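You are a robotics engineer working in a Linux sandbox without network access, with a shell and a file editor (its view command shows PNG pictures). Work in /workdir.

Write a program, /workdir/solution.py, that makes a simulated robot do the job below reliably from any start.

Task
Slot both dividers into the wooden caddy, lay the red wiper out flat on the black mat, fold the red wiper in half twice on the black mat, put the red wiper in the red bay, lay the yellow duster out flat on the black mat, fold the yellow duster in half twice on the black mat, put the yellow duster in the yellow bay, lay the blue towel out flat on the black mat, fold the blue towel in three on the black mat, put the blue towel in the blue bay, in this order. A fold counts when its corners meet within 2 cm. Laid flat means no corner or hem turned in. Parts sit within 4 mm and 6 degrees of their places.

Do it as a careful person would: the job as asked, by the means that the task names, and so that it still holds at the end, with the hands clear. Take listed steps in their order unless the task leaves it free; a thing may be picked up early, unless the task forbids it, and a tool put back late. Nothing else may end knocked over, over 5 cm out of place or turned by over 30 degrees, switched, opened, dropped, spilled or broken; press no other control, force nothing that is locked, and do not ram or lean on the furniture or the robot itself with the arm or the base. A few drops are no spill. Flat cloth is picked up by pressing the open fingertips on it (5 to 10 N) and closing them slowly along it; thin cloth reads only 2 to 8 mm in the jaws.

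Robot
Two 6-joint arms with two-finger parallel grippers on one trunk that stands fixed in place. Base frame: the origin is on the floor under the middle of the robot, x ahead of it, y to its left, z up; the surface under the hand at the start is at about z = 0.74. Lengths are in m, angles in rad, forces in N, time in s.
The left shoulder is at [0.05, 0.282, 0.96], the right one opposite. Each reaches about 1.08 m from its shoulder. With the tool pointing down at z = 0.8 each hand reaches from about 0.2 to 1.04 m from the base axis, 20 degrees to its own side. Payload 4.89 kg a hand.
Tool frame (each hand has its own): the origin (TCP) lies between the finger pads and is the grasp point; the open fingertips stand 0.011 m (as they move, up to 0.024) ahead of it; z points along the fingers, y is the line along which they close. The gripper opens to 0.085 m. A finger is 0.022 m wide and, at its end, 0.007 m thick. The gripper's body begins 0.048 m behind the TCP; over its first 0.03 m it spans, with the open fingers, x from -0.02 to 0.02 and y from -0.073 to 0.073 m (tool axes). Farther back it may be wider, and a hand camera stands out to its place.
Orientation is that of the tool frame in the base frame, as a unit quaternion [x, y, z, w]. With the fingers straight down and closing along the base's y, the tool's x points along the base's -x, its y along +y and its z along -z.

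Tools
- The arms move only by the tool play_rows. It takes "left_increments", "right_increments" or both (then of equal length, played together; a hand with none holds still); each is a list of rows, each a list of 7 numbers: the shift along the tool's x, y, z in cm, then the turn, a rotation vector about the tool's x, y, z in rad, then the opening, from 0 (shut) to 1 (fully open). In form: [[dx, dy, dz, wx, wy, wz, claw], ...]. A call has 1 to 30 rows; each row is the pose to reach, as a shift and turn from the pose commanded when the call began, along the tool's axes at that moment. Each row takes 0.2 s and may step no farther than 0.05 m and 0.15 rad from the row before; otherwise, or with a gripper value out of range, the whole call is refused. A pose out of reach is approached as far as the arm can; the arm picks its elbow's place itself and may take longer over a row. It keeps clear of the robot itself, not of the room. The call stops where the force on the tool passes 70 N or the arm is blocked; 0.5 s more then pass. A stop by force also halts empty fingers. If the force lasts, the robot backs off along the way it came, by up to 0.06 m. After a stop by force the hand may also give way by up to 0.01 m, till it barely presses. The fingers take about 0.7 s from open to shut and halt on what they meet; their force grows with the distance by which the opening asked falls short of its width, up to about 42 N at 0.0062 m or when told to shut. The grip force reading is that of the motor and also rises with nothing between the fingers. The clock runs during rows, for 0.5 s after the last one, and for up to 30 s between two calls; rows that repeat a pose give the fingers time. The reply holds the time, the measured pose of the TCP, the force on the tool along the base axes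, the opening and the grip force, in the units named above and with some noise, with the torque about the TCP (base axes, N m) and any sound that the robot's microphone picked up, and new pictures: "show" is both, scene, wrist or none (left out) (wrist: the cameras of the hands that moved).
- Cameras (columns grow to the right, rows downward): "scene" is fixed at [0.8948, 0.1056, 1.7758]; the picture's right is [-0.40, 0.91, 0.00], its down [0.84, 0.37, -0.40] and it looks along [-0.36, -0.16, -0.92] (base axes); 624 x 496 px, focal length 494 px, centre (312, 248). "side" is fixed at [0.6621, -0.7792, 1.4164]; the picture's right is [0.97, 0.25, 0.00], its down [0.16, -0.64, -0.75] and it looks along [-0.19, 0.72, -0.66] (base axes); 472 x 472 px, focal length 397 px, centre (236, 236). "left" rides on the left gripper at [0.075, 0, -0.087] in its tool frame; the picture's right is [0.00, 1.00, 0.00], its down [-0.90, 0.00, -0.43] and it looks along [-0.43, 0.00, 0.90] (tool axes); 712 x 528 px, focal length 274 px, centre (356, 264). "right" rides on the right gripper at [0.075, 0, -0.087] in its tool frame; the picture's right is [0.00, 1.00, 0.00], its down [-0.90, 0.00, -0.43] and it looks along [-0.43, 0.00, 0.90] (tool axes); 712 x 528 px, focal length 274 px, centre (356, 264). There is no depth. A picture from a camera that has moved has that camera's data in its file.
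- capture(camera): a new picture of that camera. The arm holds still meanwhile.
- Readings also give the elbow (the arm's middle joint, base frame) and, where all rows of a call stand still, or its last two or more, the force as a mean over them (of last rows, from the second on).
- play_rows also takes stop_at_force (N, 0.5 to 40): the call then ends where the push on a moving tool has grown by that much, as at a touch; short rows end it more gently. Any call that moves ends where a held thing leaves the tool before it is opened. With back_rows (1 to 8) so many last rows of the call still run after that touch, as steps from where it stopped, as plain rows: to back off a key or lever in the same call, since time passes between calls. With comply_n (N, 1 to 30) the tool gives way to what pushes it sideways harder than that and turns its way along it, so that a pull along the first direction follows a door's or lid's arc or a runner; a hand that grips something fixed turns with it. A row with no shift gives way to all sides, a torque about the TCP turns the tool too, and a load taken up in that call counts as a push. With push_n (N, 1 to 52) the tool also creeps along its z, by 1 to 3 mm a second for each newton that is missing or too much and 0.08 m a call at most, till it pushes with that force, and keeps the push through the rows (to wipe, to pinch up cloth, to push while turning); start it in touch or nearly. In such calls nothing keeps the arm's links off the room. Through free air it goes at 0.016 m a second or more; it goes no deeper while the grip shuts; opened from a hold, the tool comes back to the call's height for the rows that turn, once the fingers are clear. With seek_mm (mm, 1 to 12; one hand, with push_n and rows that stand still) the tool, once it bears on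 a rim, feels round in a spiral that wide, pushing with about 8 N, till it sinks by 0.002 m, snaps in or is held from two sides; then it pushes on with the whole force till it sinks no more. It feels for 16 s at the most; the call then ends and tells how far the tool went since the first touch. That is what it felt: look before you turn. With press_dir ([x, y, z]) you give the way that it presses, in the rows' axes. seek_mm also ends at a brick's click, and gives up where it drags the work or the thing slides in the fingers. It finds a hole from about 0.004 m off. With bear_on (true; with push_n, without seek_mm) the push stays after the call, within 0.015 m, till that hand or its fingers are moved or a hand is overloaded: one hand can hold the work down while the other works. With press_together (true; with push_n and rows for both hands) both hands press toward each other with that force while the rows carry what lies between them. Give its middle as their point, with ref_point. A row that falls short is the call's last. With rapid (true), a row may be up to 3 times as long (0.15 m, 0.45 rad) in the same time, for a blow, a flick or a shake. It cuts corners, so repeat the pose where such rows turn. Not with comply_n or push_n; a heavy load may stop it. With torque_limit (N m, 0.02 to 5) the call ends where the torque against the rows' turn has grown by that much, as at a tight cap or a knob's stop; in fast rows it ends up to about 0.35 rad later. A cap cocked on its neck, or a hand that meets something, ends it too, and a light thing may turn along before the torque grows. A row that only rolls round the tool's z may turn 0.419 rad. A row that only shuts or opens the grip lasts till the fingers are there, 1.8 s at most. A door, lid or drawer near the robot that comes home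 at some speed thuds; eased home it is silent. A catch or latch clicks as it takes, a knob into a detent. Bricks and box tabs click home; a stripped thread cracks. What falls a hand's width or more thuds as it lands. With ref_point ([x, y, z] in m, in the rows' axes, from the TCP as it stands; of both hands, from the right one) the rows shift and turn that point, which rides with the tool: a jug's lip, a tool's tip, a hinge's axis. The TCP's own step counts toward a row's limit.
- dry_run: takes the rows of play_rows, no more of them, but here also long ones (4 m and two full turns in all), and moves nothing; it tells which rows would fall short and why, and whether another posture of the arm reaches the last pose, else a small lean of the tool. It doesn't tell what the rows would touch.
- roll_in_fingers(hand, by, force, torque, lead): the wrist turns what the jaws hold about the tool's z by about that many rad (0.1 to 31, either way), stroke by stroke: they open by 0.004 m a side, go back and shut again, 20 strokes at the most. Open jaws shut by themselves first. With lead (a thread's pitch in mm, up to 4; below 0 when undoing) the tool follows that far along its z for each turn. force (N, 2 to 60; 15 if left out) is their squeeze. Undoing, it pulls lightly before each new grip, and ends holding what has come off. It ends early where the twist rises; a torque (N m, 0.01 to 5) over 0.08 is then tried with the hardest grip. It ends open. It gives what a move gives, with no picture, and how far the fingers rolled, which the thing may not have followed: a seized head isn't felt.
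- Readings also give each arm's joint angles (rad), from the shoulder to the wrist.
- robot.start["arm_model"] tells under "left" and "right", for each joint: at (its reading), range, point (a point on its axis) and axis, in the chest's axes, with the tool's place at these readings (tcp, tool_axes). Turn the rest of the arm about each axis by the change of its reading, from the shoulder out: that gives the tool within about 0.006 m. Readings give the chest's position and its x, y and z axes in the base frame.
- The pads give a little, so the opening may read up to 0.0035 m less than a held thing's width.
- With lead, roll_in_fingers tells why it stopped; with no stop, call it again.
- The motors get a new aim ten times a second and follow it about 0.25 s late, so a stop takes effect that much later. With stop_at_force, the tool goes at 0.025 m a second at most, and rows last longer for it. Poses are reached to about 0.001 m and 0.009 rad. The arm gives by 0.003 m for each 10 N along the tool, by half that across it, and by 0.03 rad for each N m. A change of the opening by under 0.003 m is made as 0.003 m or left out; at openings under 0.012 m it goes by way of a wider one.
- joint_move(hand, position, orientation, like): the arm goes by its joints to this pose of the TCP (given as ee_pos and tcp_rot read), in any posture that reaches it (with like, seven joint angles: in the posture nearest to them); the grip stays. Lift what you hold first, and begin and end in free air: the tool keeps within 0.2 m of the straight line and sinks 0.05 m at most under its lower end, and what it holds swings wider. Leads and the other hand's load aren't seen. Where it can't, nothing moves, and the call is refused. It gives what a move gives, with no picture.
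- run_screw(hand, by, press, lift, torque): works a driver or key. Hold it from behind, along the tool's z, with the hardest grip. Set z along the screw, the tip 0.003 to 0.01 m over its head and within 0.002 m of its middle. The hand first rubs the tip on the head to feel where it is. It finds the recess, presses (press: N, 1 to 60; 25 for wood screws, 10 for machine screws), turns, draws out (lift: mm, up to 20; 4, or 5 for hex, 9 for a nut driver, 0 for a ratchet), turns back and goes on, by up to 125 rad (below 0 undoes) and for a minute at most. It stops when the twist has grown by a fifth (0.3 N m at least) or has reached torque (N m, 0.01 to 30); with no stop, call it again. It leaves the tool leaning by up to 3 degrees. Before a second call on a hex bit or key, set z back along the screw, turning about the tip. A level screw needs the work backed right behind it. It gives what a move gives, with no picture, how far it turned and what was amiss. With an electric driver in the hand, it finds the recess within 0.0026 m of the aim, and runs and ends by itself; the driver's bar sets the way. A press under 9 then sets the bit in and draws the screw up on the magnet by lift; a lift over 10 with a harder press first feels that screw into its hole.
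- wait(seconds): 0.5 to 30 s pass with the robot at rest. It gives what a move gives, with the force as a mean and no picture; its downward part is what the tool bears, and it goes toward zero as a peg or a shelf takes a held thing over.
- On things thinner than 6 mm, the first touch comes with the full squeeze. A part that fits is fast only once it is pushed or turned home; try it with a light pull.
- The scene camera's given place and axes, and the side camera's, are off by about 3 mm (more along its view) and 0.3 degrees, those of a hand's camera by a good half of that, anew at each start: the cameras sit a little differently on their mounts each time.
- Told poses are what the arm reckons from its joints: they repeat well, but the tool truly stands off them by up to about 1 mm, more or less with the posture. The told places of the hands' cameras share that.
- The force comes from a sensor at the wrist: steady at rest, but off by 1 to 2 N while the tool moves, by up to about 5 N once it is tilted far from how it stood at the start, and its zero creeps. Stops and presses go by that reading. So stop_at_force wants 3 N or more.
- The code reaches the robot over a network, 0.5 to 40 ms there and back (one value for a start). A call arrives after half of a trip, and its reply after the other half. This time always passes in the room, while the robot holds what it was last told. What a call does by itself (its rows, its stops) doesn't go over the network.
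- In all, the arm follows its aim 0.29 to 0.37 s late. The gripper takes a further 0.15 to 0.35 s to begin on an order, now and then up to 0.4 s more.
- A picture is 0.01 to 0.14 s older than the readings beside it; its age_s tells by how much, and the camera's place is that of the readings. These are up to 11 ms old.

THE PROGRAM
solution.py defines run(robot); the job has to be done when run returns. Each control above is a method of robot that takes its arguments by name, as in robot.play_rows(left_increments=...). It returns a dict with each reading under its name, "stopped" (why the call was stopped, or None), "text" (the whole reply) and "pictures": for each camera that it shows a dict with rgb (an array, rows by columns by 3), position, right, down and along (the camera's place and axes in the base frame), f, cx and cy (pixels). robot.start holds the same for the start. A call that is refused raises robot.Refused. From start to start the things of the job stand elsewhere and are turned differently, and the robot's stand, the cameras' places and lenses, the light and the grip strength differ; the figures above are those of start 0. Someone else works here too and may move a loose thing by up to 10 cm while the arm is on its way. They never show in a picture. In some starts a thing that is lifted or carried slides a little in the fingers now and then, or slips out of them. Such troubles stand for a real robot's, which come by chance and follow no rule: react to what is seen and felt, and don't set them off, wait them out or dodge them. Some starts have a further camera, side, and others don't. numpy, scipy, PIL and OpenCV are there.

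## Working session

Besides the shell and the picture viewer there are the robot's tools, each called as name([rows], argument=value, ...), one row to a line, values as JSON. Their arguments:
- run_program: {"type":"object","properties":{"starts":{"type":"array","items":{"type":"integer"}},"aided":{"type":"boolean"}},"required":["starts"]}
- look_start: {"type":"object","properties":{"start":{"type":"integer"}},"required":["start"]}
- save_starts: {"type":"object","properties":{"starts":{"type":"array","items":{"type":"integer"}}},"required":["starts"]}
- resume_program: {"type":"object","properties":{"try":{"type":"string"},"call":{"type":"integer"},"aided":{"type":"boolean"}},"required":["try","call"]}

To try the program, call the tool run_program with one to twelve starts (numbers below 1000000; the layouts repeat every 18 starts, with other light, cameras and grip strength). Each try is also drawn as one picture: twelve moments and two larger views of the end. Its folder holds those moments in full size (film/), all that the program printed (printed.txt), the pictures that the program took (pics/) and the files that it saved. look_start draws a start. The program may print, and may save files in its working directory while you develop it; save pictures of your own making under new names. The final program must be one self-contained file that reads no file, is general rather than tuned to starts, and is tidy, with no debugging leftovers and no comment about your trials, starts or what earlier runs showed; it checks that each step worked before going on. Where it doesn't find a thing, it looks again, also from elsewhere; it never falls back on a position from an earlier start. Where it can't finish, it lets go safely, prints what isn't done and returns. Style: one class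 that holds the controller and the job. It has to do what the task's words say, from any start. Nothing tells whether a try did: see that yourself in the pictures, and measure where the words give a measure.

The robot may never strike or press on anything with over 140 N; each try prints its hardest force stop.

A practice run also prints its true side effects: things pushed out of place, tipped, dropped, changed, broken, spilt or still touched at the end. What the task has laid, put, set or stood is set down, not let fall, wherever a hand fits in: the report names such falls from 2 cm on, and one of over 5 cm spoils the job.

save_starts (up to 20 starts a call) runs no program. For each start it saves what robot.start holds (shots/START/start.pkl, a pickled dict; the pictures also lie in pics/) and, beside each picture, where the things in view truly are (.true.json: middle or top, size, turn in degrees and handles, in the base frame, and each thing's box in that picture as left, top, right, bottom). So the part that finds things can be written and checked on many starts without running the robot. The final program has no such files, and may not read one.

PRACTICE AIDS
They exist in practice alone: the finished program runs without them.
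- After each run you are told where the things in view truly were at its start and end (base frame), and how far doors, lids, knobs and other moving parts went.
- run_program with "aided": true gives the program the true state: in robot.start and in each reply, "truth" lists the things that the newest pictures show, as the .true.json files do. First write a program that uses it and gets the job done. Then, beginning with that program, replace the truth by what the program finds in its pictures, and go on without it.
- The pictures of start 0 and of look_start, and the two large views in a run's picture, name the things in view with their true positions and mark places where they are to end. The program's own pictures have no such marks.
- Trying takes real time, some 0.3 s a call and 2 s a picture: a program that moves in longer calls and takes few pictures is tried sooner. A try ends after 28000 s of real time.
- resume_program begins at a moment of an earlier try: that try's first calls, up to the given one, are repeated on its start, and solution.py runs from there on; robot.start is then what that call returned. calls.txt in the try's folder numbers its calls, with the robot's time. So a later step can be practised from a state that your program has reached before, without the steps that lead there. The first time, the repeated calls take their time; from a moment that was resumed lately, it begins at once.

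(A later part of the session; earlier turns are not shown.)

```bash
cd /workdir; cat src/p3.py src/p5.py
```

```text
    # ------------------------------------------------------------------ handling cloth
    # A grip is a dict: the point to pinch, the direction "out" along which the fingers close (toward the
    # loose flap beside the ridge), and the yaw and pitch of the hand. It may also tell by how much the wrist
    # rolls toward "out", the slant at which the hand comes down, and how far it gives way as it closes,
    # so that one finger stays put.

    def surface(self, point):
        on_mat = np.abs(np.asarray(point[:2]) - self.mat[:2]).max() < MAT_SIZE / 2 + 0.02
        return self.mat[2] - (0 if on_mat else MAT_THICKNESS)

    @staticmethod
    def hem_grip(corner, side, inset=0.028):
        """The grip near a corner whose ridge runs beside the given one of its two hems."""
        along, across = corner["sides"][side], corner["sides"][1 - side]
        return dict(point=corner["point"] + along * HEM_INSET + across * inset, out=-across, give=across * PINCH / 2)

    def stances(self, hand, grip, goal, turn, leans=(0.0,)):
        """The (cost, yaw, pitch) with which a hand can take a grip and bring it to goal, turning by turn."""
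        if "yaw" in grip:
            options = [(self.unwound(hand, grip["point"], grip["yaw"]), grip["pitch"])]
        else:
            options = itertools.product(self.heading(grip["out"]) + np.pi * np.arange(-2.5, 3), leans)
        found = []
        for yaw, pitch in options:
            strain = max(abs(yaw - self.easy_yaw(hand, grip["point"])), abs(yaw + turn - self.easy_yaw(hand, goal)))
            if strain < 2.7 and all(self.reaches(hand, *self.tips(grip["point"], TABLE + z, yaw, pitch)) for z in (0, 0.07)):
                found.append((0.2 * strain + 3 * abs(pitch) + 0.3 * (pitch > 0), yaw, pitch))
        return sorted(found)

    def plan_pair(self, grips):
        """Give two grips the stances with which the hands get side by side untouched. Return the cost or None."""
        line = grips["left"]["point"] - grips["right"]["point"]
        turn, span = self.wrap(np.pi / 2 - self.heading(line)), np.linalg.norm(line)
        middle = grips["right"]["point"] + line / 2
        choices = [self.stances(hand, grips[hand], self.mat + [0, SIDE[hand] * span / 2, 0], turn, (0, -0.3, 0.3))
                   for hand in HANDS]
        for choice in sorted(itertools.product(*choices), key=lambda pair: pair[0][0] + pair[1][0]):
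            room = min(self.clearance({
                hand: self.tips(middle + SIDE[hand] * span / 2 * self.toward(self.heading(line) + turn * f),
                                TABLE, yaw + turn * f, pitch)
                for hand, (_, yaw, pitch) in zip(HANDS, choice)}) for f in (0, 0.3, 0.6, 1))
            if room > 0.022:
                for hand, (_, yaw, pitch) in zip(HANDS, choice):
                    grips[hand] = dict(grips[hand], yaw=yaw, pitch=pitch)
                return choice[0][0] + choice[1][0] + 0.2 * abs(turn)
        return None

    @staticmethod
    def middle(grips):
        return np.mean([grip["point"] for grip in grips.values()], axis=0)

    def abreast(self, first, second):
        """Grips for both hands that close across the line between two points; close together, they lean apart."""
        right, left = sorted((first, second), key=lambda point: point[1] + 0.3 * point[0])
        line = self.unit(left - right)
        pitch = -float(np.clip((0.15 + 0.02 * abs(line[0]) - self.distance(left, right)) * 4.2, 0, 0.42))
        return {hand: dict(point=point, out=SIDE[hand] * line, pitch=pitch,
                           yaw=self.wrap(self.heading(line) - np.pi / 2) - SIDE[hand] * np.pi / 2)
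                for hand, point in zip(HANDS, (left, right))}

    def hold_at(self, hand, grip, height, gap=None):
        """The waypoint for a grip at a height over the mat; the wrist leans further where the reach asks for it."""
        yaw, lean = self.within_twist(hand, grip["point"], grip["yaw"]), grip["out"] * grip.get("roll", 0)
        poses = [self.tips(grip["point"], self.mat[2] + height, yaw, grip["pitch"] + more, gap, lean)
                 for more in (0, -0.1, 0.1, -0.2, 0.2, -0.3, 0.3)]
        return next((pose for pose in poses if self.reaches(hand, *pose)), poses[0])

    def feasible(self, grips):
        poses = {hand: self.hold_at(hand, grip, 0) for hand, grip in grips.items()}
        return all(self.reaches(hand, *pose) for hand, pose in poses.items()) and self.clearance(poses) > 0.004

    def stage(self, grips):
        """Bring the hands over their grips; if one is to stand before the other, they come one by one."""
        poses = {hand: self.hold_at(hand, grips[hand], 0.11) if hand in grips else self.aside(hand) for hand in HANDS}
        if len(grips) == 2 and abs(self.unit(poses["left"][0] - poses["right"][0])[0]) > 0.5:
            (pos, rot, _), now = poses["right"], self.pos["right"]
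            clear = min(self.pos["left"][1] - 0.26, poses["left"][0][1] - 0.26, pos[1] - 0.1)
            self.move({"left": [self.pos["left"], poses["left"]],
                       "right": [np.array([now[0], min(now[1], clear), now[2]]), (np.array([max(pos[0], 0.38), clear, pos[2]]), rot)]},
                      **BRISK)
        self.move({hand: [pose] for hand, pose in poses.items()}, **BRISK)

    def leave(self, hands=HANDS):
        """Open the hands, lift them off the cloth and part them. Taut cloth clings to them, so they first draw together."""
        room = self.clearance({hand: (self.pos[hand], self.rot[hand]) for hand in HANDS})
        closer = self.unit((self.pos["right"] - self.pos["left"])[:2]) * np.clip(room / 2, 0.003, 0.008) * (len(hands) - 1)
        routes = {}
        for hand in hands:
            slack = self.pos[hand] + self.at(SIDE[hand] * closer, 0.018)
            top = self.at(slack, max(slack[2], TABLE + 0.11))
            routes[hand] = [self.pos[hand] + UP * 0.01, *[(slack, None, max(self.gap[hand], 0.034))] * 3,
                            top, top + [0, -0.08 * (hand == "right"), 0.035]]
        self.move(routes)
        line = self.unit(self.pos["right"] - self.pos["left"])
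        if min(self.force(hand) @ line * SIDE[hand] for hand in HANDS) > 3:
            self.move({hand: [route[-2], *[(route[1][0] + self.at(SIDE[hand] * closer, 0), None, 0.06)] * 5, *route[-2:]]
                       for hand, route in routes.items()})

    def approach(self, grips, gap, layers=1):
        """Bring the open fingertips down to just over the cloth."""
        self.move({hand: [self.hold_at(hand, dict(grip, point=grip["point"] - grip.get("slant", 0) * min(height, 0.024)),
                                       self.surface(grip["point"]) - self.mat[2] - self.retreat(gap) + height, gap)
                          for height in (0.068, 0.024, 0.012, 0.002 + 0.0012 * layers)] for hand, grip in grips.items()})

    def press(self, grips, force, stroke=0.0, gap=NARROW):
        """Press the fingertips on the cloth, and stroke outward a little if asked to."""
        self.approach(grips, gap, 2)
        shifts = [0] * 5 + [stroke / 2, stroke, stroke - 0.003, stroke - 0.003] * int(stroke > 0)
        self.play({hand: [(self.pos[hand] + self.at(grip["out"] * shift, 0), self.rot[hand], gap) for shift in shifts]
                   for hand, grip in grips.items()}, push_n=force)

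    def gather(self, grips, gap, narrowed, layers):
        """Press the open fingertips on the cloth and close them along it."""
        self.approach(grips, gap, layers)
        self.play({hand: [(self.pos[hand] + self.at(grip.get("give", (0, 0)), 0) * shut, self.rot[hand], narrowed if shut else gap)
                          for shut in (0, 0, 0, 0, 1, 1)] for hand, grip in grips.items()}, True, push_n=6)

    def lifts(self, grips):
        """Lift a little. True if all hands hold."""
        self.move({hand: [self.pos[hand] + UP * 0.02] for hand in grips}, may_slip=True)
        self.tag += ' o' + '/'.join(f'{self.opening(h) * 1000:.1f}' for h in grips)  #D
        return all(self.holds(hand) for hand in grips)

    def pinch(self, grips, gap=PINCH, layers=1):
        self.gather(grips, gap, 0.0, layers)
        return self.lifts(grips)

    def close_on(self, grips, height):
        """Stop pressing and close on gathered cloth at a height over the mat; that way its layers stay together."""
        poses = {hand: self.hold_at(hand, grip, height) for hand, grip in grips.items()}
        self.move({hand: [self.pos[hand] + UP * 0.004, pose, pose] for hand, pose in poses.items()}, may_slip=True)
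        self.move({hand: [(*pose[:2], 0.0)] * 2 for hand, pose in poses.items()}, may_slip=True)
        return self.lifts(grips)

    def release(self, grips, gap=0.05):
        """Open the fingers while they press on the cloth; the outer one draws the pinched ridge flat again."""
        self.play({hand: [(self.pos[hand], self.rot[hand], 0)] * 4 for hand in grips}, may_slip=True, push_n=5)
        gaps = np.linspace(0, gap, int(gap / 0.007))
        self.play({hand: [(self.pos[hand] + self.at(grip["out"] * wide / 2, -self.retreat(wide)), self.rot[hand], ahead)
                          for wide, ahead in zip(gaps, [*gaps[1:], gap])] for hand, grip in grips.items()})
        self.rise(grips)

    def put_back(self, grips):
        """Undo a pinch where it was made."""
        self.move({hand: [self.pos[hand] - UP * 0.016] for hand in grips}, may_slip=True)
        self.release({hand: dict(grip, out=grip["out"] * ("give" in grip)) for hand, grip in grips.items()})

    def carry(self, grips, path, **options):
        """Move the hands as one through (middle, turn, height over the mat[, roll]). Return the grips as they then are."""
        grips = {hand: dict(grip, point=(self.pos[hand] + self.rot[hand].apply(UP * FINGERTIP))[:2])
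                 for hand, grip in grips.items()}
        routes, moved = {hand: [] for hand in grips}, {}
        for (middle, turn, height, *roll), (hand, grip) in itertools.product(path, grips.items()):
            spin = self.spin(turn).as_matrix()[:2, :2]
            moved[hand] = dict(grip, point=middle + spin @ (grip["point"] - self.middle(grips)),
                               yaw=grip["yaw"] + turn, out=spin @ grip["out"], roll=sum(roll))
            routes[hand].append(self.hold_at(hand, moved[hand], height))
        self.move(routes, **options)
        return moved

    def trail(self, grips, origin, way, path, step=0.025):
        """Draw held cloth in the direction way, through (distance from origin, height over the mat, roll)."""
        grips = {hand: dict(grip, out=way) for hand, grip in grips.items()}
        return self.carry(grips, [(origin + way * along, 0, height, roll) for along, height, roll in path], step=step)

    def lift(self, grips, goal, height):
        """Lift with both hands, swinging them round each other until they are side by side."""
        start, turn = self.middle(grips), self.wrap(np.pi / 2 - self.heading(grips["left"]["point"] - grips["right"]["point"]))
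        return self.carry(grips, [(start + (goal - start) * f, turn * f, height * f ** 0.6) for f in (1 / 3, 2 / 3, 1)])

    def tauten(self, most):
        """Draw the hands apart until the cloth between them pulls, then ease off. True if it did pull."""
        pulled = self.move({hand: [self.pos[hand] + [0, SIDE[hand] * most / 2, 0]] for hand in HANDS},
                           step=0.003, stop_at_force=3)
        pull = (self.force("right") - self.force("left"))[1] / 2
        self.tag += f' d{(self.pos["left"][1] - self.pos["right"][1]) * 1000:.0f} F{pull:.0f}' + '' * pulled + '?' * (not pulled)  #D
        ease = 0.002 + 0.0005 * np.clip(pull, 0, 12)
        self.move({hand: [self.pos[hand] - [0, SIDE[hand] * ease, 0]] for hand in HANDS})
        return pulled

    # ------------------------------------------------------------------ laying a cloth out flat

    def runway(self, way, along=None):
        """A place on the line along which a cloth is dragged onto the mat, toward +x or -x; by default its start."""
        along = (-0.23 if way > 0 else -0.29) if along is None else along
        return np.array([np.clip(self.mat[0] + way * along, 0.21, 0.76), min(self.mat[1] + 0.008, 0.16)])

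    def drag_down(self, grips, way):
        """Drag the cloth that hangs between both hands over the mat's edge, which turns out a tucked hem, and let go."""
        start = self.runway(way)
        self.carry(grips, [(start, 0, height) for height in (0.29, 0.25)], beat=SWING)
        path = [(start + AHEAD * way * 0.08, 0, 0.205), (self.runway(way, 0.055 + 0.025 * way), 0, 0.028)]
        self.carry(grips, path + [(self.runway(way, 0.11), 0, height) for height in (0.009, 0.004)], step=0.035)
        self.release(grips)

    def rock(self, grips, upper):
        """Let the cloth hang from one hand for a moment, so that a flap that is folded along its diagonal falls open."""
        middle, half = np.mean(list(self.pos.values()), 0) - UP * FINGERTIP, self.distance(*self.pos.values()) / 2 - 0.002
        routes = {hand: [] for hand in HANDS}
        for tilt, (hand, grip) in itertools.product((0.45, 0.9, 0.9, 0.9, 0.9, 0.45, 0), grips.items()):
            out, lower = np.array([0, SIDE[hand]]), hand != upper
            point, z = middle[:2] + out * half * np.cos(tilt), middle[2] + half * np.sin(tilt) * (1.4 - 2 * lower)
            yaw = self.within_twist(hand, point, grip["yaw"], 2.96 - 0.4 * tilt * lower)
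            routes[hand].append(self.tips(point, z, yaw, grip["pitch"], None, out * tilt * 0.5 * lower))
        self.move(routes, may_slip=True, **BRISK)

    def spread_out(self, grips, way, upper=None):
        grips = self.lift(grips, self.runway(way) if upper is None else self.mat[:2] + AHEAD * 0.05, 0.28)
        self.tauten(max(0.28 - self.distance(*self.pos.values()), 0.02))
        if upper:
            self.rock(grips, upper)
        self.drag_down(grips, way)

    def best_pair(self, colour, outline, corners, last):
        """The best way to take a cloth by two neighbouring corners, as (cost, grips, way), or None.

        It prefers a hem of the full length, and another one than that which was last laid down, the given way.
        """
        found = []
        for first, second in itertools.permutations([corner for corner in corners if corner["doubt"] < 2.5], 2):
            line = second["point"] - first["point"]
            span, run = np.linalg.norm(line), (second["index"] - first["index"]) % len(outline) / 1000
            astray = np.arccos(np.clip([first["sides"][0] @ line / span, -second["sides"][1] @ line / span], -1, 1))
            in_line = span > 0.205 and astray.max() < 0.3
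            if not 0.18 < span < 0.295 or astray.max() > 0.9 or not (in_line or 0.225 < run < 0.33):
                continue
            doubt = first["doubt"] + second["doubt"] + astray.sum() + 1.5 * (last * line[1] > 0.15)
            doubt += np.clip(150 * (max(CLOTHS[colour]) - 0.012 - span), 0, 2)
            for way in (1, -1):
                grips = dict(zip(HANDS[::-way], (self.hem_grip(first, 1), self.hem_grip(second, 0))))
                if way * line[1] > -0.03 and all(self.can_pinch(grip) for grip in grips.values()):
                    cost = self.plan_pair(grips)
                    if cost is not None:
                        found.append((0.3 * cost + doubt + 0.15 * way, grips, way))
        return min(found, key=lambda option: option[0], default=None)

    def can_pinch(self, grip):
        """Whether both fingers stand on the same level and clear of the caddy."""
        fingers = [grip["point"] + way * 0.026 * grip["out"] - self.mat[:2] for way in (1, -1)]
        on_mat = [np.abs(finger).max() < MAT_SIZE / 2 + 0.005 for finger in fingers]
        return on_mat[0] == on_mat[1] and all(finger[1] > -0.16 or finger[0] > 0.3 for finger in fingers)

    def first_grip(self, outline, corners):
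        """The left hand's grip on the most promising tip of a crumpled cloth."""
        middle, found = outline.mean(0), []
        for corner in corners:
            for side in (0, 1):
                grip = self.hem_grip(corner, side)
                if corner["doubt"] > 2.5 or corner["runs"][1 - side] < 0.045:
                    inward = self.unit(self.unit(sum(corner["sides"])) + self.unit(middle - corner["point"]))
                    grip = dict(point=corner["point"] + inward * 0.03, out=self.left_of(inward) if side else -inward)
                grip["body"] = self.heading(sum(corner["sides"]))
                turn = self.wrap(-np.pi / 2 - grip["body"])
                for cost, yaw, pitch in self.stances("left", grip, self.mat, turn, (0, -0.2, 0.2, -0.4, 0.4, -0.6))[:1]:
                    cost += min(corner["doubt"], 4) - 12 * self.distance(corner["point"], middle)
                    cost += 3 * (not self.can_pinch(grip)) - 5 * min(corner["runs"][1 - side], 0.08)
                    cost += sum(2 for point in self.missed if self.distance(point, grip["point"]) < 0.02)
                    found.append((cost, dict(grip, yaw=yaw, pitch=pitch)))
        if not found:
            raise RuntimeError("no tip of the cloth is in reach")
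        return min(found, key=lambda option: option[0])[1]

    def lay_down(self, second, pinched):
        """Lay down a cloth that the second hand has just taken in the air, face up if the left hand still has its pinch."""
        yaws = {hand: self.unwound(hand, self.pos[hand], self.yaw(self.rot[hand])) for hand in HANDS}
        body = pinched["body"] + yaws["left"] - pinched["yaw"] if pinched else 0
        way = -1 if np.cos(body) > 0 else 1
        grips = {hand: dict(yaw=yaw - self.wrap(yaw - np.pi / 2, np.pi), pitch=0.0, out=AHEAD * way) for hand, yaw in yaws.items()}
        if pinched:
            yaw = yaws["left"] + self.wrap(self.heading([-way, -1]) - body)
            grips["left"].update(yaw=yaw, out=self.toward(self.heading(pinched["out"]) + yaw - pinched["yaw"]) * ("give" in pinched))
        self.tag += f' b{np.degrees(self.wrap(body + np.pi / 2)):.0f}' * bool(pinched)  #D
        self.rock(grips, second)
        self.drag_down(grips, way)

    def open_up(self, colour, outline, corners):
        """Lift a crumpled cloth, pass it on until it hangs by a corner, and spread it between that and a second one."""
        grip = self.first_grip(outline, corners)
        self.mark('S', [grip])  #D
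        if not self.pinch({"left": grip}, 0.038):
            self.missed.append(grip["point"])
            return self.put_back({"left": grip})
        self.missed = []
        self.go("left", self.pos["left"] + self.at(self.unit(self.mat[:2] - grip["point"]) * 0.08, 0.2))
        holder, missed = "left", []
        for count in range(6):
            views, hand = self.scan(colour, holder), OTHER[holder]
            lowest, shoulder = self.lowest_tip(views), self.best_shoulder(views, missed)
            by_corner = np.linalg.norm(lowest["point"]) > 0.29 and shoulder and len(missed) < 2
            target = shoulder if by_corner or (shoulder and count == 2) else dict(lowest, deep=0.034 if missed else 0.022)
            if not self.nip(holder, target):
                missed.append(target["point"])
            if self.holds(hand):
                if by_corner and self.holds(holder):
                    return self.lay_down(hand, grip)
                self.move({holder: [(None, None, 0.06), self.pos[holder] + [0, SIDE[holder] * 0.06, 0.06]]})
                holder, missed, grip = hand, [], None
        raise RuntimeError("no second corner of the cloth could be taken")

    def survey(self, colour, outline):
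        """How a nearly flat cloth falls short of its shape: at its corners, along its LINES and anywhere on its hems."""
        quad = self.facing(self.fit_quad(outline), 0)
        tips = outline[np.linalg.norm(outline[:, None] - quad, axis=2).argmin(0)]
        lengths = np.array([self.distance(tips[i], tips[j]) for i, j in LINES])
        size = CLOTHS[colour][::1 if lengths[:4] @ [-1, 1, -1, 1] > 0 else -1]
        ring = np.float32(quad * 1000)
        return dict(quad=quad, tips=tips, lacking=np.linalg.norm(quad - tips, axis=1),
                    short=np.r_[size, size, [np.hypot(*size)] * 2] - lengths,
                    astray=max(abs(cv2.pointPolygonTest(ring, (1000 * x, 1000 * y), True)) for x, y in outline[::4]) / 1000)

    def on_mat(self, outline):
        return np.abs(outline - self.mat[:2]).max() < MAT_SIZE / 2 + 0.002

    def lies_lengthwise(self, colour, outline):
        """Whether the long hems of an oblong cloth run away from the robot; then the hands cannot fold it side by side."""
        quad = self.facing(self.fit_quad(outline), 0)
        along, across = self.distance(quad[:2].mean(0), quad[2:].mean(0)), self.distance(quad[1:3].mean(0), quad[::3].mean(0))
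        return np.ptp(CLOTHS[colour]) > 0 and along > max(across, 0.263)

    def stretch(self, first, second, middle, amount):
        """Come down on two corners from the middle, which lays them flat if they stand up, and draw them apart."""
        grips = {hand: dict(grip, slant=1.25 * self.unit(grip["point"] - middle) * [abs(grip["out"][1]) > 0.5, 1])
                 for hand, grip in self.abreast(first, second).items()}
        self.stage(grips)
        self.press(grips, 3, min(amount / 2 + 0.003, 0.012))
        self.leave()

    def corner_heights(self, colour, tips):
        """How high the corners of a spread cloth stand, by how far they shift in a view from the side."""
        shifts = (tips - self.survey(colour, self.look_at_cloth(colour, (0, 0.2, 0.32)))["tips"])[:, 1]
        return 2 * (shifts - np.sort(shifts)[1])

    def smooth(self, colour, outline, slack):
        """Work the last flaws out of a cloth that is spread on the mat. Return its outline and whether it lies flat."""
        tries = np.zeros(len(LINES))
        for count in range(7):
            if count:
                outline = self.look_at_cloth(colour)
            flaws = self.survey(colour, outline)
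            short, lacking, middle = flaws["short"], flaws["lacking"], flaws["quad"].mean(0)
            self.note('FLAT', np.int32(short * 1000), np.int32(lacking * 1000), int(flaws["astray"] * 1000))  #D
            if lacking.max() > (0.018 if count > 1 else 0.024) or short[:4].max() > (0.022 if count > 1 else 0.034):
                return outline, False
            if lacking.max() < 0.009 and short[:4].max() < 0.014:
                lacking = np.clip(self.corner_heights(colour, flaws["tips"]) - 0.003, lacking, 0.012)
                self.note('HIGH', np.int32(lacking * 1000))  #D
            kinked = (lacking > 0.0065) * (count > 0)       # such a corner is drawn out by its very tip
            insets = np.where(kinked, (-0.002, 0.005)[count % 2], 0.022 - lacking / 2)
            points = [tip + self.unit(middle - tip) * inset for tip, inset in zip(flaws["tips"], insets)]
            needs = np.r_[short[:4], short[4:] - short[:3:-1] + 0.002]
            amounts = np.maximum(needs, lacking[np.array(LINES)].max(1) + 0.1 * needs)
            urges = (amounts - 0.005 * tries) * [self.feasible(self.abreast(points[i], points[j])) for i, j in LINES]
            worst = urges.argmax()
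            if urges[worst] < 0.0065 or count == 6:
                break
            tries[worst] += 1
            self.note('ACT', f's{worst}:{needs[worst] * 1000:.0f}')  #D
            self.stretch(*(points[i] for i in LINES[worst]), middle, amounts[worst])
        return outline, self.on_mat(outline) and lacking.max() < slack and max(*flaws["lacking"], flaws["astray"], needs.max() - 0.003) < 0.0095

    def lay_flat(self, colour):
        """Lay a cloth out flat on the mat and return its outline."""
        spreadings = way = 0    # how often in a row the cloth has been taken by two corners, and which way it then went
        slacks = iter((0.007, 0.008) * (self.leniency == 1))    # how far a corner may be out at the first tries
        for _ in range(24):
            try:
                outline = self.look_at_cloth(colour)
                share = self.area(outline) / np.prod(CLOTHS[colour])
                spread = share > 0.85 and self.area(self.fit_quad(outline)) < self.area(outline) + 0.003
                if spread and self.on_mat(outline) and not self.lies_lengthwise(colour, outline):
                    outline, flat = self.smooth(colour, outline, next(slacks, 0.0125))
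                    if flat and not self.lies_lengthwise(colour, outline):
                        return outline
                corners = self.corners(outline)
                pair = self.best_pair(colour, outline, corners, way) if share > (0.56, 0.72, 0.8, 9)[spreadings] else None
                spreadings += 1
                if not pair:
                    spreadings = way = 0
                    self.open_up(colour, outline, corners)
                    continue
                _, grips, way = pair
                self.mark('P', grips.values())  #D
                if self.pinch(grips):
                    upper = min(HANDS, key=lambda hand: self.distance(grips[hand]["point"], outline.mean(0)))
                    self.spread_out(grips, way, upper if share < 0.78 else None)
                else:
                    self.put_back(grips)
            except RuntimeError as trouble:
                self.set_down(trouble)
        raise RuntimeError(f"the {colour} cloth does not come to lie flat")

    def set_down(self, trouble):
        """After trouble: lower any cloth still held onto the mat, open and get the hands clear."""
        print(f"trouble: {trouble}")
        self.note('TROUBLE', trouble); self.tag += ' !'  #D
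        holding = [hand for hand in HANDS if self.holds(hand) and self.opening(hand) < 0.012]
        if not holding:
            return self.leave()
        for hand in set(HANDS) - set(holding):
            self.go(hand, gap=max(self.opening(hand) + 0.015, PINCH))
            self.rise(HANDS, 0.15)
            self.move({hand: [self.pos[hand] + [0, SIDE[hand] * 0.08, 0.03], self.aside(hand)]})
        self.rise(holding, 0.3)
        shift = self.mat - np.mean([self.pos[hand] for hand in holding], axis=0)
        routes = {hand: [] for hand in holding}
        for hand, (ahead, height) in itertools.product(holding, ((-0.04, 0.3), (0.08, 0.04))):
            pos = self.at(self.pos[hand] + shift + [ahead, 0, 0], self.mat[2] + height)
            yaw = self.unwound(hand, self.pos[hand], self.yaw(self.rot[hand]))
            routes[hand].append((pos, self.spin(self.within_twist(hand, pos, yaw, 2.5) - yaw) * self.rot[hand]))
        self.move(routes, may_slip=True)
        return self.leave(holding)
```

```bash
cd /workdir; cat src/x119.py src/e116.py src/e112.py; sed -n 1,139p src/dbg.py
```

```text
class E(Dbg):
    def folded(s,colour,size,slack): return Dbg.folded(s,colour,size,(.05,.05))
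def run(robot):
    r,s=resumed(robot,E); s.mounts=MOUNTS; s.colour=c='blue'; s.V=V
    try:
        q=s.fold(c,s.look_at_cloth(c)) if FOLD else s.folded(c,np.array([.28,.1]),0)
        s.stow_strip(c,q); s.lies_in_bay(c)
    except Exception: r.log(traceback.format_exc())
FOLD=0
class E(Dbg):
    n=0
    def lay_flat(s,colour):
        s.colour=colour; o=Dbg.lay_flat(s,colour); s.n+=1; s.robot.cap=min(max(s.robot.cap,s.robot.clock+110),CAP+80); s.V=VS[(s.k+s.n)%len(VS)]; s.note('FOLD',f'V{(s.k+s.n)%len(VS)}'+colour[0]); return o
    def folded(s,colour,size,slack): return Dbg.folded(s,colour,size,(.022,.02))
def run(robot):
    k=startno(robot); r=Rec(robot); s=E(r); r.cap=CAP; s.k=k
    try:
        s.find_mat(); s.find_caddy()
        for colour in ORDER(k): s.put_away(colour); s.note('RES','stowed',int(r.clock))
    except TimeUp: pass
    except Exception: r.log(traceback.format_exc())
class E(Dbg):
    def lay_flat(s,colour):
        s.colour=colour; o=Dbg.lay_flat(s,colour); s.robot.cap=min(max(s.robot.cap,s.robot.clock+120),CAP+100); return o
def run(robot):
    r=Rec(robot); s=E(r); r.cap=CAP
    try: s.work()
    except TimeUp: pass
    except Exception: r.log(traceback.format_exc())

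import os, pickle, time, traceback
NAMES={'red':'red wiper','yellow':'yellow duster','blue':'blue towel'}
class TimeUp(BaseException): pass
class Rec:
    cap=1e9
    def __init__(s, r):
        s.r=r; s.start=r.start; s.Refused=r.Refused; s.f=open('log.txt','w'); s.n=0; s.T={}; s.take(r.start); s.clock=r.start.get('clock',0)
    def take(s,rep):
        for x in rep.get('truth') or []: s.T[x['name']]=x
    def log(s,*a):
        print(*a,file=s.f,flush=True)
    def __getattr__(s,name):
        def call(**kw):
            if s.clock>s.cap: raise TimeUp
            try: rep=getattr(s.r,name)(**kw)
            except Exception as e:
                s.log('REFUSED',name,e); raise
            s.n+=1; s.take(rep); s.clock=rep.get('clock',s.clock)
            o={k:v for k,v in kw.items() if 'incre' not in k}
            line=f"#{s.n} {s.clock:.1f} {name if name!='play_rows' else ''}{o if o else ''}"
            for h in ('left','right'):
                if (h+'_increments' in kw or name=='wait' or kw.get('hand')==h) and h+'_ee_pos' in rep:
                    line+=f" | {h[0].upper()} {rep[h+'_ee_pos']} F{rep[h+'_wrist_force']} o{rep[h+'_opening']*1000:.1f}".replace(', ',',')+(' T'+str(rep[h+'_torque']) if 'push_n' in kw else '')
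            if rep.get('stopped'): line+=' STOP '+str(rep['stopped'])[:110]
            extra=[l for l in rep.get('text','').split('\n') if not l.startswith(('clock','left_','right_','chest','left joints','right joints','stopped in','stops so far'))]
            if extra and name!='capture': line+=' TXT '+' / '.join(extra)[:300]
            s.log(line)
            for c,p in (rep.get('pictures') or {}).items():
                q=dict(p); q['rgb']=cv2.imencode('.png',p['rgb'])[1]
                pickle.dump({'pic':q,'truth':rep.get('truth')},open(f'c{s.n:03d}_{c}.pkl','wb'))
            return rep
        return call
class Dbg(CaddyJob):
    tag=''
    def note(s,*a):
        s.robot.log('  *',*[np.round(x,4).tolist() if isinstance(x,(np.ndarray,float)) else x for x in a])
    V=(.056,.037,.008)
    def px(s,p): return tuple(int(round(x)) for x in ((np.array(p[:2])-s.view[1])*1000)[::-1])
    def draw(s,c,colour):
        im=np.ascontiguousarray(s.view[0][...,::-1]*255).clip(0,255).astype(np.uint8); t=s.robot.T.get(NAMES[colour]); s.lasttag=tag=s.tag; s.tag=''; s.colour=colour
        if c is not None:
            for p in c[::3]: cv2.circle(im,s.px(p),0,(255,255,255))
            for k in s.corners(c):
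                if k['doubt']<4: cv2.putText(im,f"{k['doubt']:.1f}",s.px(k['point']-s.unit(sum(k['sides']))*0.02-[0,0.015]),0,0.6,(0,255,0),2,cv2.LINE_AA)
            tag+=f' A{s.area(c)*1e4:.0f}'
        if t:
            for i,p in enumerate(t['own_corners']):
                cv2.circle(im,s.px(p),3,(255,255,0),-1); cv2.putText(im,str(i),s.px(p),0,0.6,(255,255,0),2,cv2.LINE_AA)
            tag+=f" {t['lies_open']*100:.0f}%"
            s.note('truth',colour,t['lies_open'],t['top_z'],t['own_corners'])
        s.note('SEE',colour,tag)
        cv2.putText(im,f"{s.robot.n}{tag}",(5,40),0,0.65,(0,255,255),2,cv2.LINE_AA)
        s.im=im; s.imname=f'v{s.robot.n:03d}.jpg'; cv2.imwrite(s.imname,im)
    def mark(s,text,grips):
        for g in grips:
            for w in(1,-1):
                f=g['point']+w*0.024*g['out']; n=s.left_of(g['out'])*0.011; cv2.line(s.im,s.px(f-n),s.px(f+n),(255,0,255),4)
        cv2.putText(s.im,text,(115,540),0,1.2,(255,0,255),3); cv2.imwrite(s.imname,s.im); s.note('ACT',text)
    def hung(s,view,pic,colour,top,across,found):
        s.colour=colour
        im=np.ascontiguousarray(view.transpose(1,0,2)[::-1,::-1,::-1]*255).clip(0,255).astype(np.uint8); P=lambda q:(int(round(210-q[0]*1000)),int(round(-q[1]*1000)))
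        for c in found[:1]:
            for q in c[::4]: cv2.circle(im,P(q),0,(0,0,0))
        t=s.robot.T.get(NAMES[colour]); u=s.unit((top-pic['position'])[:2])
        for i,p in enumerate(t['own_corners'] if t else []):
            d=np.array(p)-pic['position']; q=pic['position']+d*((top-pic['position'])[:2]@u)/(d[:2]@u)-top
            c=(255,255,0) if (np.array(p)-top)[:2]@u<0 else (255,0,255); cv2.circle(im,P((q@across,q[2])),2,c,-1); cv2.putText(im,str(i),P((q@across,q[2])),0,0.5,c,1,cv2.LINE_AA)
        if t: s.note('HANG',top,s.yaw(s.rot['left']),s.yaw(s.rot['right']),t['own_corners'])
        if s.tag: s.note('SEE',colour,s.tag)
        im=im[90:400,105:315].copy(); cv2.putText(im,f'{s.robot.n}{s.tag}',(2,14),0,0.5,(0,255,0),1,cv2.LINE_AA); s.tag=''
        s.imname=f'h{s.robot.n:03d}.jpg'; cv2.imwrite(s.imname,im)
    def aimed(s,hand,p,target):
        if 'seen' in target:
            f,q=target['seen']; im=cv2.imread(f); cv2.circle(im,(int(105-q[0]*1000),int(-90-q[1]*1000)),10,(0,200,0),2); cv2.imwrite(f,im)
        s.note('ACT',('Sh' if 'seen' in target else 'Lo')+f"{np.linalg.norm(target['point'])*1000:.0f}")
        return
        pic=s.picture(hand); T=np.array(s.robot.T[NAMES[s.colour]]['own_corners']); i=np.linalg.norm(T-p,axis=1).argmin()
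        s.note('RES',i,np.round(s.spin(-s.yaw(s.rot[hand])).apply(T[i]-p)*1000).astype(int))
        im=pic['rgb'][...,::-1].copy(); cv2.circle(im,tuple(s.project(pic,p).astype(int).tolist()),6,(0,255,0),2)
        for q in T: cv2.circle(im,tuple(np.clip(s.project(pic,q),-99,999).astype(int).tolist()),3,(255,255,0),-1)
        cv2.imwrite(f'h{s.robot.n:03d}.jpg',im[::-1,::-1][60:460,206:506])
    way=np.array([1.,0])
    def offs(s):
        if NAMES[s.colour] not in s.robot.T: return ''
        t=s.robot.T[NAMES[s.colour]]; T=np.array(t['own_corners']); D=np.linalg.norm(T[:,None]-T[None],axis=2)*1000; air=t['top_z']>0.84
        if not air and s.colour!='blue': T=T[np.argsort(T[:,2],kind='stable')]; D=np.linalg.norm(T[:,None]-T[None],axis=2)*1000
        Q=np.c_[-T[:,2] if air else T[:,:2]@-s.way,T[:,:2]@s.left_of(-s.way)]*1000; f=lambda v:'%d,%d'%tuple(np.round(v))
        if s.colour=='blue' or D.max()<150: txt=' '.join(f(q-Q.mean(0)) for q in Q)+('' if s.colour=='blue' or air else f' ={D.max():.0f}')
        else: o=np.argsort(-T[:,1]); txt=' '.join(n+f(Q[max(p)]-Q[min(p)]) for n,p in (('L',o[:2]),('R',o[2:])))
        return txt+('' if air else f" h{(t['top_z']-0.744)*1000:.0f}")
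    def spy(s,tag,way=None):
        if way is not None: s.way=way
        if not s.robot.T: return
        for cam in ('left','right','scene'):
            s.robot.T.pop(NAMES[s.colour],0); s.picture(cam)
            if NAMES[s.colour] in s.robot.T: return s.note('FOLD',tag,s.offs())
    def snap(s,cam,p='g'):
        im=s.picture(cam)['rgb'][230:410,266:446,::-1]; im=cv2.resize(np.uint8(np.clip(im,0,1)**.7*255),(360,360),interpolation=cv2.INTER_CUBIC)
        cv2.imwrite(f'{p}{s.robot.n:03d}.jpg',im)
    def look(s,txt):
        s.robot.T.pop(NAMES['blue'],0); im=s.picture('right')['rgb'][190:430,236:476,::-1]; im=cv2.resize(np.uint8(np.clip(im,0,1)**.7*255),(400,400),interpolation=cv2.INTER_CUBIC)
        t=s.robot.T.get(NAMES['blue']); txt+=f' o{s.opening("right")*1000:.1f}'
        if t:
            T=np.array(t['own_corners']); p,r=s.measured('right'); T=T[np.argsort(np.linalg.norm(T-p,axis=1))[:2]]; Q=r.inv().apply(T-p)
            txt+=' '+' '.join('%d,%d'%(1000*Q[i,1],1000*(T[i,2]-.744)) for i in np.argsort(-Q[:,0]))+' h%d'%(1000*(t['top_z']-.744))
        cv2.putText(im,txt,(4,390),0,.6,(0,255,255),2,cv2.LINE_AA); cv2.imwrite(f'k{s.robot.n:03d}.jpg',im)
    def hem(s,ends):
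        t=s.robot.T.get(NAMES[s.colour]); e=''
        if t: T=np.array(t['own_corners']); T=T[np.argsort(T[:,2])[:2]]; e=f'/{s.distance(*T)*1000:.0f} e{s.distance(T.mean(0),np.mean(ends,0))*1000:.0f}'
        s.note('FOLD',f'hem a{(np.mean(ends,0)-s.mat[:2])[0]*1000:.0f} s{s.distance(*ends)*1000:.0f}{e}')
    def close(s,pic,c,txt):
        im=np.ascontiguousarray(s.top_view(pic,c,0.165,0.0005)[...,::-1]*255).clip(0,255).astype(np.uint8)
        for p in s.robot.T[NAMES[s.colour]]['own_corners'] if NAMES[s.colour] in s.robot.T else []:
            cv2.circle(im,tuple(int(x) for x in ((p[:2]-c[:2]+0.165)*2000)[::-1]),3,(255,255,0),-1)
        cv2.putText(im,txt,(5,650),0,1,(0,255,255),2,cv2.LINE_AA); cv2.imwrite(f'f{s.robot.n:03d}.jpg',im)
    def judge(s,sides,flaws):
        s.note('FOLD','Q'+'/'.join('%d'%x for x in sides*1000)+f" a{flaws['astray']*1000:.0f}"+s.lasttag,s.offs()); os.remove(s.imname)
        s.close(s.view[2],s.at(flaws['quad'].mean(0),s.mat[2]+0.003),s.offs())
    def inbay(s,pic,c):
        s.note('FOLD','BAY'+s.tag,s.offs()); s.tag=''; s.close(pic,c,s.offs())
        if s.colour=='blue': cv2.imwrite(f'k{s.robot.n:03d}.jpg',cv2.resize(cv2.imread(f'f{s.robot.n:03d}.jpg'),(400,400)))
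    def held(s,tag):
        txt=tag+' F%.0f'%s.force('right')[2]
        if s.robot.T:
            s.picture('right'); pos=s.measured('right')[0]; t=min((s.robot.T[n+' divider'] for n in SLOTS if n+' divider' in s.robot.T),key=lambda t:s.distance(t['centre'],pos))
            txt+=' '+','.join('%.0f'%x for x in (t['centre']-pos)*1000)+f" t{t['tilt']} z{(t['foot_top_z'][0]-0.7)*1000:.0f}"
        s.note('RES',txt)
STARTS=[[0.5426, 0.2492, 1.0047], [0.5435, 0.1382, 1.0821], [0.6012, 0.3192, 1.0434], [0.5409, 0.1473, 1.0404], [0.5166, 0.2174, 1.0913], [0.6286, 0.2641, 1.0818], [0.6659, 0.305, 1.0062], [0.5519, 0.0977, 1.0902], [0.6188, 0.2939, 1.0737], [0.5923, 0.3202, 1.0646], [0.6824, 0.3433, 1.0726], [0.5719, 0.2745, 1.0612], [0.5277, 0.1916, 1.0394], [0.5976, 0.3557, 0.9914], [0.5326, 0.1744, 1.0662], [0.5139, 0.2244, 1.0403], [0.658, 0.2508, 1.086], [0.598, 0.4542, 1.0277]]
def startno(robot): return int(np.argmin(np.linalg.norm(np.array(STARTS)-robot.start['left_ee_pos'],axis=1)))
def resumed(robot,E):
    r=Rec(robot); s=E(r); s.picture('left'); s.picture('scene'); s.mat=np.array(r.T['black mat']['top']); s.caddy=np.r_[r.T['wooden caddy']['centre'][:2],0]
    s.colour=min((c for c in NAMES if NAMES[c] in r.T),key=lambda c:s.distance(r.T[NAMES[c]]['centre'],s.mat)); return r,s
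def shot(s):
    ims=[]
    for cam in HANDS:
        im=s.picture(cam)['rgb'][250:390,311:401,::-1]; ims.append(cv2.resize(np.uint8(np.clip(im,0,1)**.7*255),(180,280),interpolation=cv2.INTER_CUBIC))
    im=np.hstack(ims); txt=f'g{s.G()*1000:.0f}'+s.tag[-9:]; s.note('FOLD',txt); cv2.putText(im,txt,(5,270),0,.7,(255,255,0),2,cv2.LINE_AA); cv2.imwrite(f'r{s.robot.n:03d}.jpg',im)
Dbg.shot=shot
```

```bash
cd /workdir; cat src/p1.py; grep -n -B6 "HIGH" runs/124_start8/log.txt | cut -c1-200 | head -40; grep -n -i "mount" runs/124_start8/log.txt
```

```text
    # ------------------------------------------------------------------ seeing

    def picture(self, camera):
        """A new picture, freed of the mount's error and of the colour cast that the grey table first had."""
        pic = self.robot.capture(camera=camera)["pictures"][camera]
        pic = dict(pic, rgb=np.float32(pic["rgb"]) / 255)
        if camera in self.mounts:
            pic["position"] = pic["position"] + self.rot[camera].apply(self.mounts[camera])
        if camera not in self.casts:
            pixels, cast = self.top_view(pic, np.array([0.62, 0, TABLE]), 0.28, 0.004).reshape(-1, 3), 1
            for _ in range(2):
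                grey = pixels[(pixels / cast).min(1) > np.maximum(0.2, 0.72 * (pixels / cast).max(1))]
                if len(grey):
                    cast = np.median(grey[grey[:, 1] > 0.7 * np.percentile(grey[:, 1], 90)], axis=0)
                    cast /= cast.mean()
            self.casts[camera] = cast
        return dict(pic, rgb=pic["rgb"] / self.casts[camera])

    @staticmethod
    def project(pic, points):
        rays = np.asarray(points, float) - pic["position"]
        depth = np.maximum(rays @ pic["along"], 1e-6)
        return np.stack([pic["cx"] - 0.5 + pic["f"] * (rays @ pic["right"]) / depth,
                         pic["cy"] - 0.5 + pic["f"] * (rays @ pic["down"]) / depth], -1).astype(np.float32)

    def sample(self, pic, points):
        """The colours (0 to 1) that a picture shows at a grid of points in space."""
        return cv2.remap(pic["rgb"], self.project(pic, points), None, cv2.INTER_LINEAR)

    def top_view(self, pic, centre, half, cell=0.001):
        """The level square around centre as seen from above; rows run along x and columns along y."""
        ticks = np.arange(-half, half + cell / 2, cell)
        return self.sample(pic, centre + np.stack(np.broadcast_arrays(ticks[:, None], ticks[None, :], 0), -1))

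    @staticmethod
    def shades(view):
        """Hue, saturation and value of a view."""
        return cv2.split(cv2.cvtColor(cv2.GaussianBlur(view, (0, 0), 0.8), cv2.COLOR_RGB2HSV))

    def colour_mask(self, view, colour, least=None):
        hue, saturation, value = self.shades(view)
        middle, spread, usual = COLOURS[colour]
        return (np.abs(self.wrap(hue - middle, 360)) < spread) & (saturation > (least or usual)) & (value * saturation > 0.04)

    @staticmethod
    def area(outline):
        following = np.roll(outline, -1, 0)
        return 0.5 * float(np.sum(outline[:, 0] * following[:, 1] - outline[:, 1] * following[:, 0]))

    def outlines(self, mask, centre, half, cell=0.001, least=0.002):
        """The blobs of a top view, largest first, each as an anticlockwise ring of points 1 mm apart."""
        mask = cv2.morphologyEx(mask.astype(np.uint8), cv2.MORPH_CLOSE, np.ones((3, 3), np.uint8))
        found = []
        for contour in cv2.findContours(mask, cv2.RETR_EXTERNAL, cv2.CHAIN_APPROX_NONE)[0]:
            if cv2.contourArea(contour) * cell ** 2 > least:
                ring = ndimage.gaussian_filter1d(contour[:, 0, ::-1] * cell + centre[:2] - half, 1, axis=0, mode="wrap")
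                ring = np.vstack([ring, ring[:1]])
                run = np.r_[0, np.cumsum(np.linalg.norm(np.diff(ring, axis=0), axis=1))]
                ring = np.stack([np.interp(np.arange(0, run[-1], 0.001), run, column) for column in ring.T], 1)
                found.append(ring if self.area(ring) > 0 else ring[::-1])
        return sorted(found, key=self.area, reverse=True)

    @staticmethod
    def fit_line(points):
        """A point on the line through the points, and its direction from the first to the last."""
        middle = points.mean(0)
        direction = np.linalg.svd(points - middle, full_matrices=False)[2][0]
        return middle, direction * np.sign(direction @ (points[-1] - points[0]) + 1e-12)

    @staticmethod
    def crossing(first, second):
        (p, u), (q, v) = first, second
        return p + u * np.linalg.lstsq(np.stack([u, -v], 1), q - p, rcond=None)[0][0]

    def fit_quad(self, outline):
        """The corners, anticlockwise, at which the four main sides of an outline would meet."""
        quad = cv2.boxPoints(cv2.minAreaRect((outline * 1000).astype(np.float32))).astype(float) / 1000
        quad = quad if self.area(quad) > 0 else quad[::-1]
        for band in (0.03, 0.008):
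            lines = []
            for start, end in zip(quad, np.roll(quad, -1, 0)):
                along = self.unit(end - start)
                share = (outline - start) @ along / max(self.distance(start, end), 1e-6)
                near = (np.abs(share - 0.5) < 0.38) & (np.abs((outline - start) @ self.left_of(along)) < band)
                points = outline[near][np.argsort(share[near])]
                lines.append(self.fit_line(points) if len(points) > 20 else (start, along))
            quad = np.array([self.crossing(lines[i - 1], lines[i]) for i in range(4)])
        return quad

    def facing(self, quad, heading):
        """A quad's corners, anticlockwise, such that its first side is the one that faces that heading."""
        outward = [self.unit(quad[i] + quad[(i + 1) % 4] - 2 * quad.mean(0)) @ self.toward(heading) for i in range(4)]
        return np.roll(quad, -int(np.argmax(outward)), 0)

    def straight_run(self, points):
        """How far a row of points runs on straight from its first one."""
        for count in range(12, len(points), 3):
            normal = self.left_of(self.unit(points[count] - points[0]))
            if np.abs((points[:count] - points[0]) @ normal).max() > 0.002 + 0.00003 * count:
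                return count / 1000
        return len(points) / 1000

    def corners(self, outline):
        """The points of a cloth's outline. Their doubt is near 0 where they look like a corner lying free."""
        before, after = outline - np.roll(outline, 10, 0), np.roll(outline, -10, 0) - outline
        bend = np.arctan2(before[:, 0] * after[:, 1] - before[:, 1] * after[:, 0], np.sum(before * after, 1))
        found = []
        for index in np.flatnonzero((bend > 0.6) & (bend == ndimage.maximum_filter1d(bend, 21, mode="wrap"))):
            arms = [outline[(index + way * np.arange(3, len(outline) // 2)) % len(outline)] for way in (1, -1)]
            runs = [self.straight_run(arm) for arm in arms]
            lines = [self.fit_line(arm[1:int(1000 * np.clip(run - 0.005, 0.022, 0.045))]) for arm, run in zip(arms, runs)]
            sides = [direction for _, direction in lines]
            angle = np.degrees(np.arccos(np.clip(sides[0] @ sides[1], -1, 1)))
            blunt = self.distance(self.crossing(*lines), outline[index])
            doubt = (abs(angle - 89) / 12 + min(max(blunt - 0.002, 0) / 0.003, 2)
                     + sum(max(0.06 - run, 0) / 0.025 for run in runs))
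            found.append(dict(index=index, point=outline[index], sides=sides, runs=runs, angle=angle, doubt=doubt))
        return found

    def cloth_outline(self, pic, colour, around, half=0.33):
        """The outline of the cloth nearest to a place, or None. The caddy, trays and what is off the table are left out."""
        centre, cell = self.at(around, self.mat[2] + 0.002), half / 330
        view = self.top_view(pic, centre, half, cell)
        mask = np.uint8(self.colour_mask(view, colour))
        mask[:max(0, int((self.mat[0] - MAT_SIZE / 2 - 0.06 - centre[0] + half) / cell))] = 0
        self.blank(mask, pic, centre, cell, np.add(CADDY, (0, 0, 0.01, 0.01)), (TABLE, RIM))
        found = []
        for outline in self.outlines(mask, centre, half, cell, least=0.004):
            boxy = self.area(outline) > 0.85 * np.prod(cv2.minAreaRect(np.float32(outline))[1])
            if self.area(outline) < 0.09 and not (boxy and self.distance(outline.mean(0), self.mat) > 0.36):
                found.append(outline)
        self.view = view, centre[:2] - half, pic  #D
        return min(found, key=lambda outline: self.distance(outline.mean(0), around), default=None)

    def blank(self, mask, pic, centre, cell, box, heights):
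        """Clear what a box of the caddy covers in the mask of a top view."""
        eye = pic["position"]
        corners = np.vstack([eye[:2] + (self.placed(self.caddy, self.box_corners(box)) - eye[:2])
                             * (eye[2] - centre[2]) / (eye[2] - z) for z in heights])
        cells = (corners - centre[:2])[:, ::-1] / cell + len(mask) / 2
        cv2.fillConvexPoly(mask, cv2.convexHull(np.int32(cells)), 0)

    def look_at_cloth(self, colour, eye=(0, 0, 0.32)):
        """Find a cloth, look straight down on it with the left hand and return its outline."""
        for shift in ((0, 0), (0.25, 0), (0.1, 0.3), (0.3, 0.3), (0.25, -0.15)):
            around = self.mat[:2] + shift
            for _ in range(3):
                pos = self.at(around, TABLE) + (eye if self.distance(around, self.mat) < 0.15 else UP * 0.26)
                self.move({"left": [(self.nearest("left", pos), self.down(), JAW)] * 3, "right": [self.aside("right")]}, **BRISK)
                pic = self.picture("left")
                outline = self.cloth_outline(pic, colour, self.mat, 0.66)
                if outline is not None:
                    outline = self.cloth_outline(pic, colour, outline.mean(0))
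                if outline is None:
                    break
                if self.distance(outline.mean(0), around) < 0.12:
                    self.draw(outline, colour)  #D
                    return outline
                around = outline.mean(0)
        raise RuntimeError(f"the {colour} cloth is not in sight")

88-  * SEE blue  o2.9/2.9 d200 F3 A703 99%
89-  * FLAT [3, 5, 8, 3, 7, 7] [2, 2, 6, 4] 4
90-#70 116.2 {'rapid': True} | L [0.5119,0.3223,1.0582] F[0.2,-0.6,0.2] o85.1 | R [0.5422,-0.2588,1.0127] F[-0.8,-0.1,1.1] o85.1
91-#71 116.2 capture{'camera': 'left'}
92-  * truth blue 0.99 0.757 [[0.644, 0.0, 0.746], [0.391, -0.001, 0.745], [0.387, 0.269, 0.75], [0.64, 0.274, 0.745]]
93-  * SEE blue  A704 99%
94:  * HIGH [2, 2, 6, 4]
--
103-  * SEE blue  A706 100%
104-  * FLAT [3, 2, 1, 3, 0, 7] [2, 1, 1, 3] 3
105-#78 129.4 {'rapid': True} | L [0.5117,0.3227,1.0595] F[0.4,-0.3,-0.3] o85.1 | R [0.5423,-0.2579,1.0142] F[-0.2,0.0,0.5] o85.1
106-#79 129.4 capture{'camera': 'left'}
107-  * truth blue 1.0 0.751 [[0.643, 0.001, 0.746], [0.389, 0.001, 0.745], [0.386, 0.277, 0.747], [0.64, 0.274, 0.745]]
108-  * SEE blue  A706 100%
109:  * HIGH [2, 1, 1, 3]
--
119-  * SEE blue  A711 100%
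120-  * FLAT [1, 1, 1, 1, 4, 0] [0, 3, 0, 3] 4
121-#87 144.2 {'rapid': True} | L [0.5124,0.3222,1.0592] F[0.3,-0.2,-0.3] o84.7 | R [0.5423,-0.258,1.0139] F[0.0,0.2,0.7] o84.7
122-#88 144.2 capture{'camera': 'left'}
123-  * truth blue 1.0 0.751 [[0.642, 0.002, 0.746], [0.387, -0.002, 0.745], [0.387, 0.274, 0.748], [0.642, 0.277, 0.745]]
124-  * SEE blue  A711 100%
125:  * HIGH [0, 3, 0, 3]
11:  * MOUNT left [-0.0006, 0.0028, 0.0024] [0.515, 0.1244, 0.0014, 0.0018] [0.5095, 0.1255, 0.0018, 0.0025]
17:  * MOUNT right [0.0014, 0.0018, -0.0002] [0.5128, 0.1271, -0.0008, -0.0072] [0.5092, 0.1244, -0.0001, -0.0064]
```

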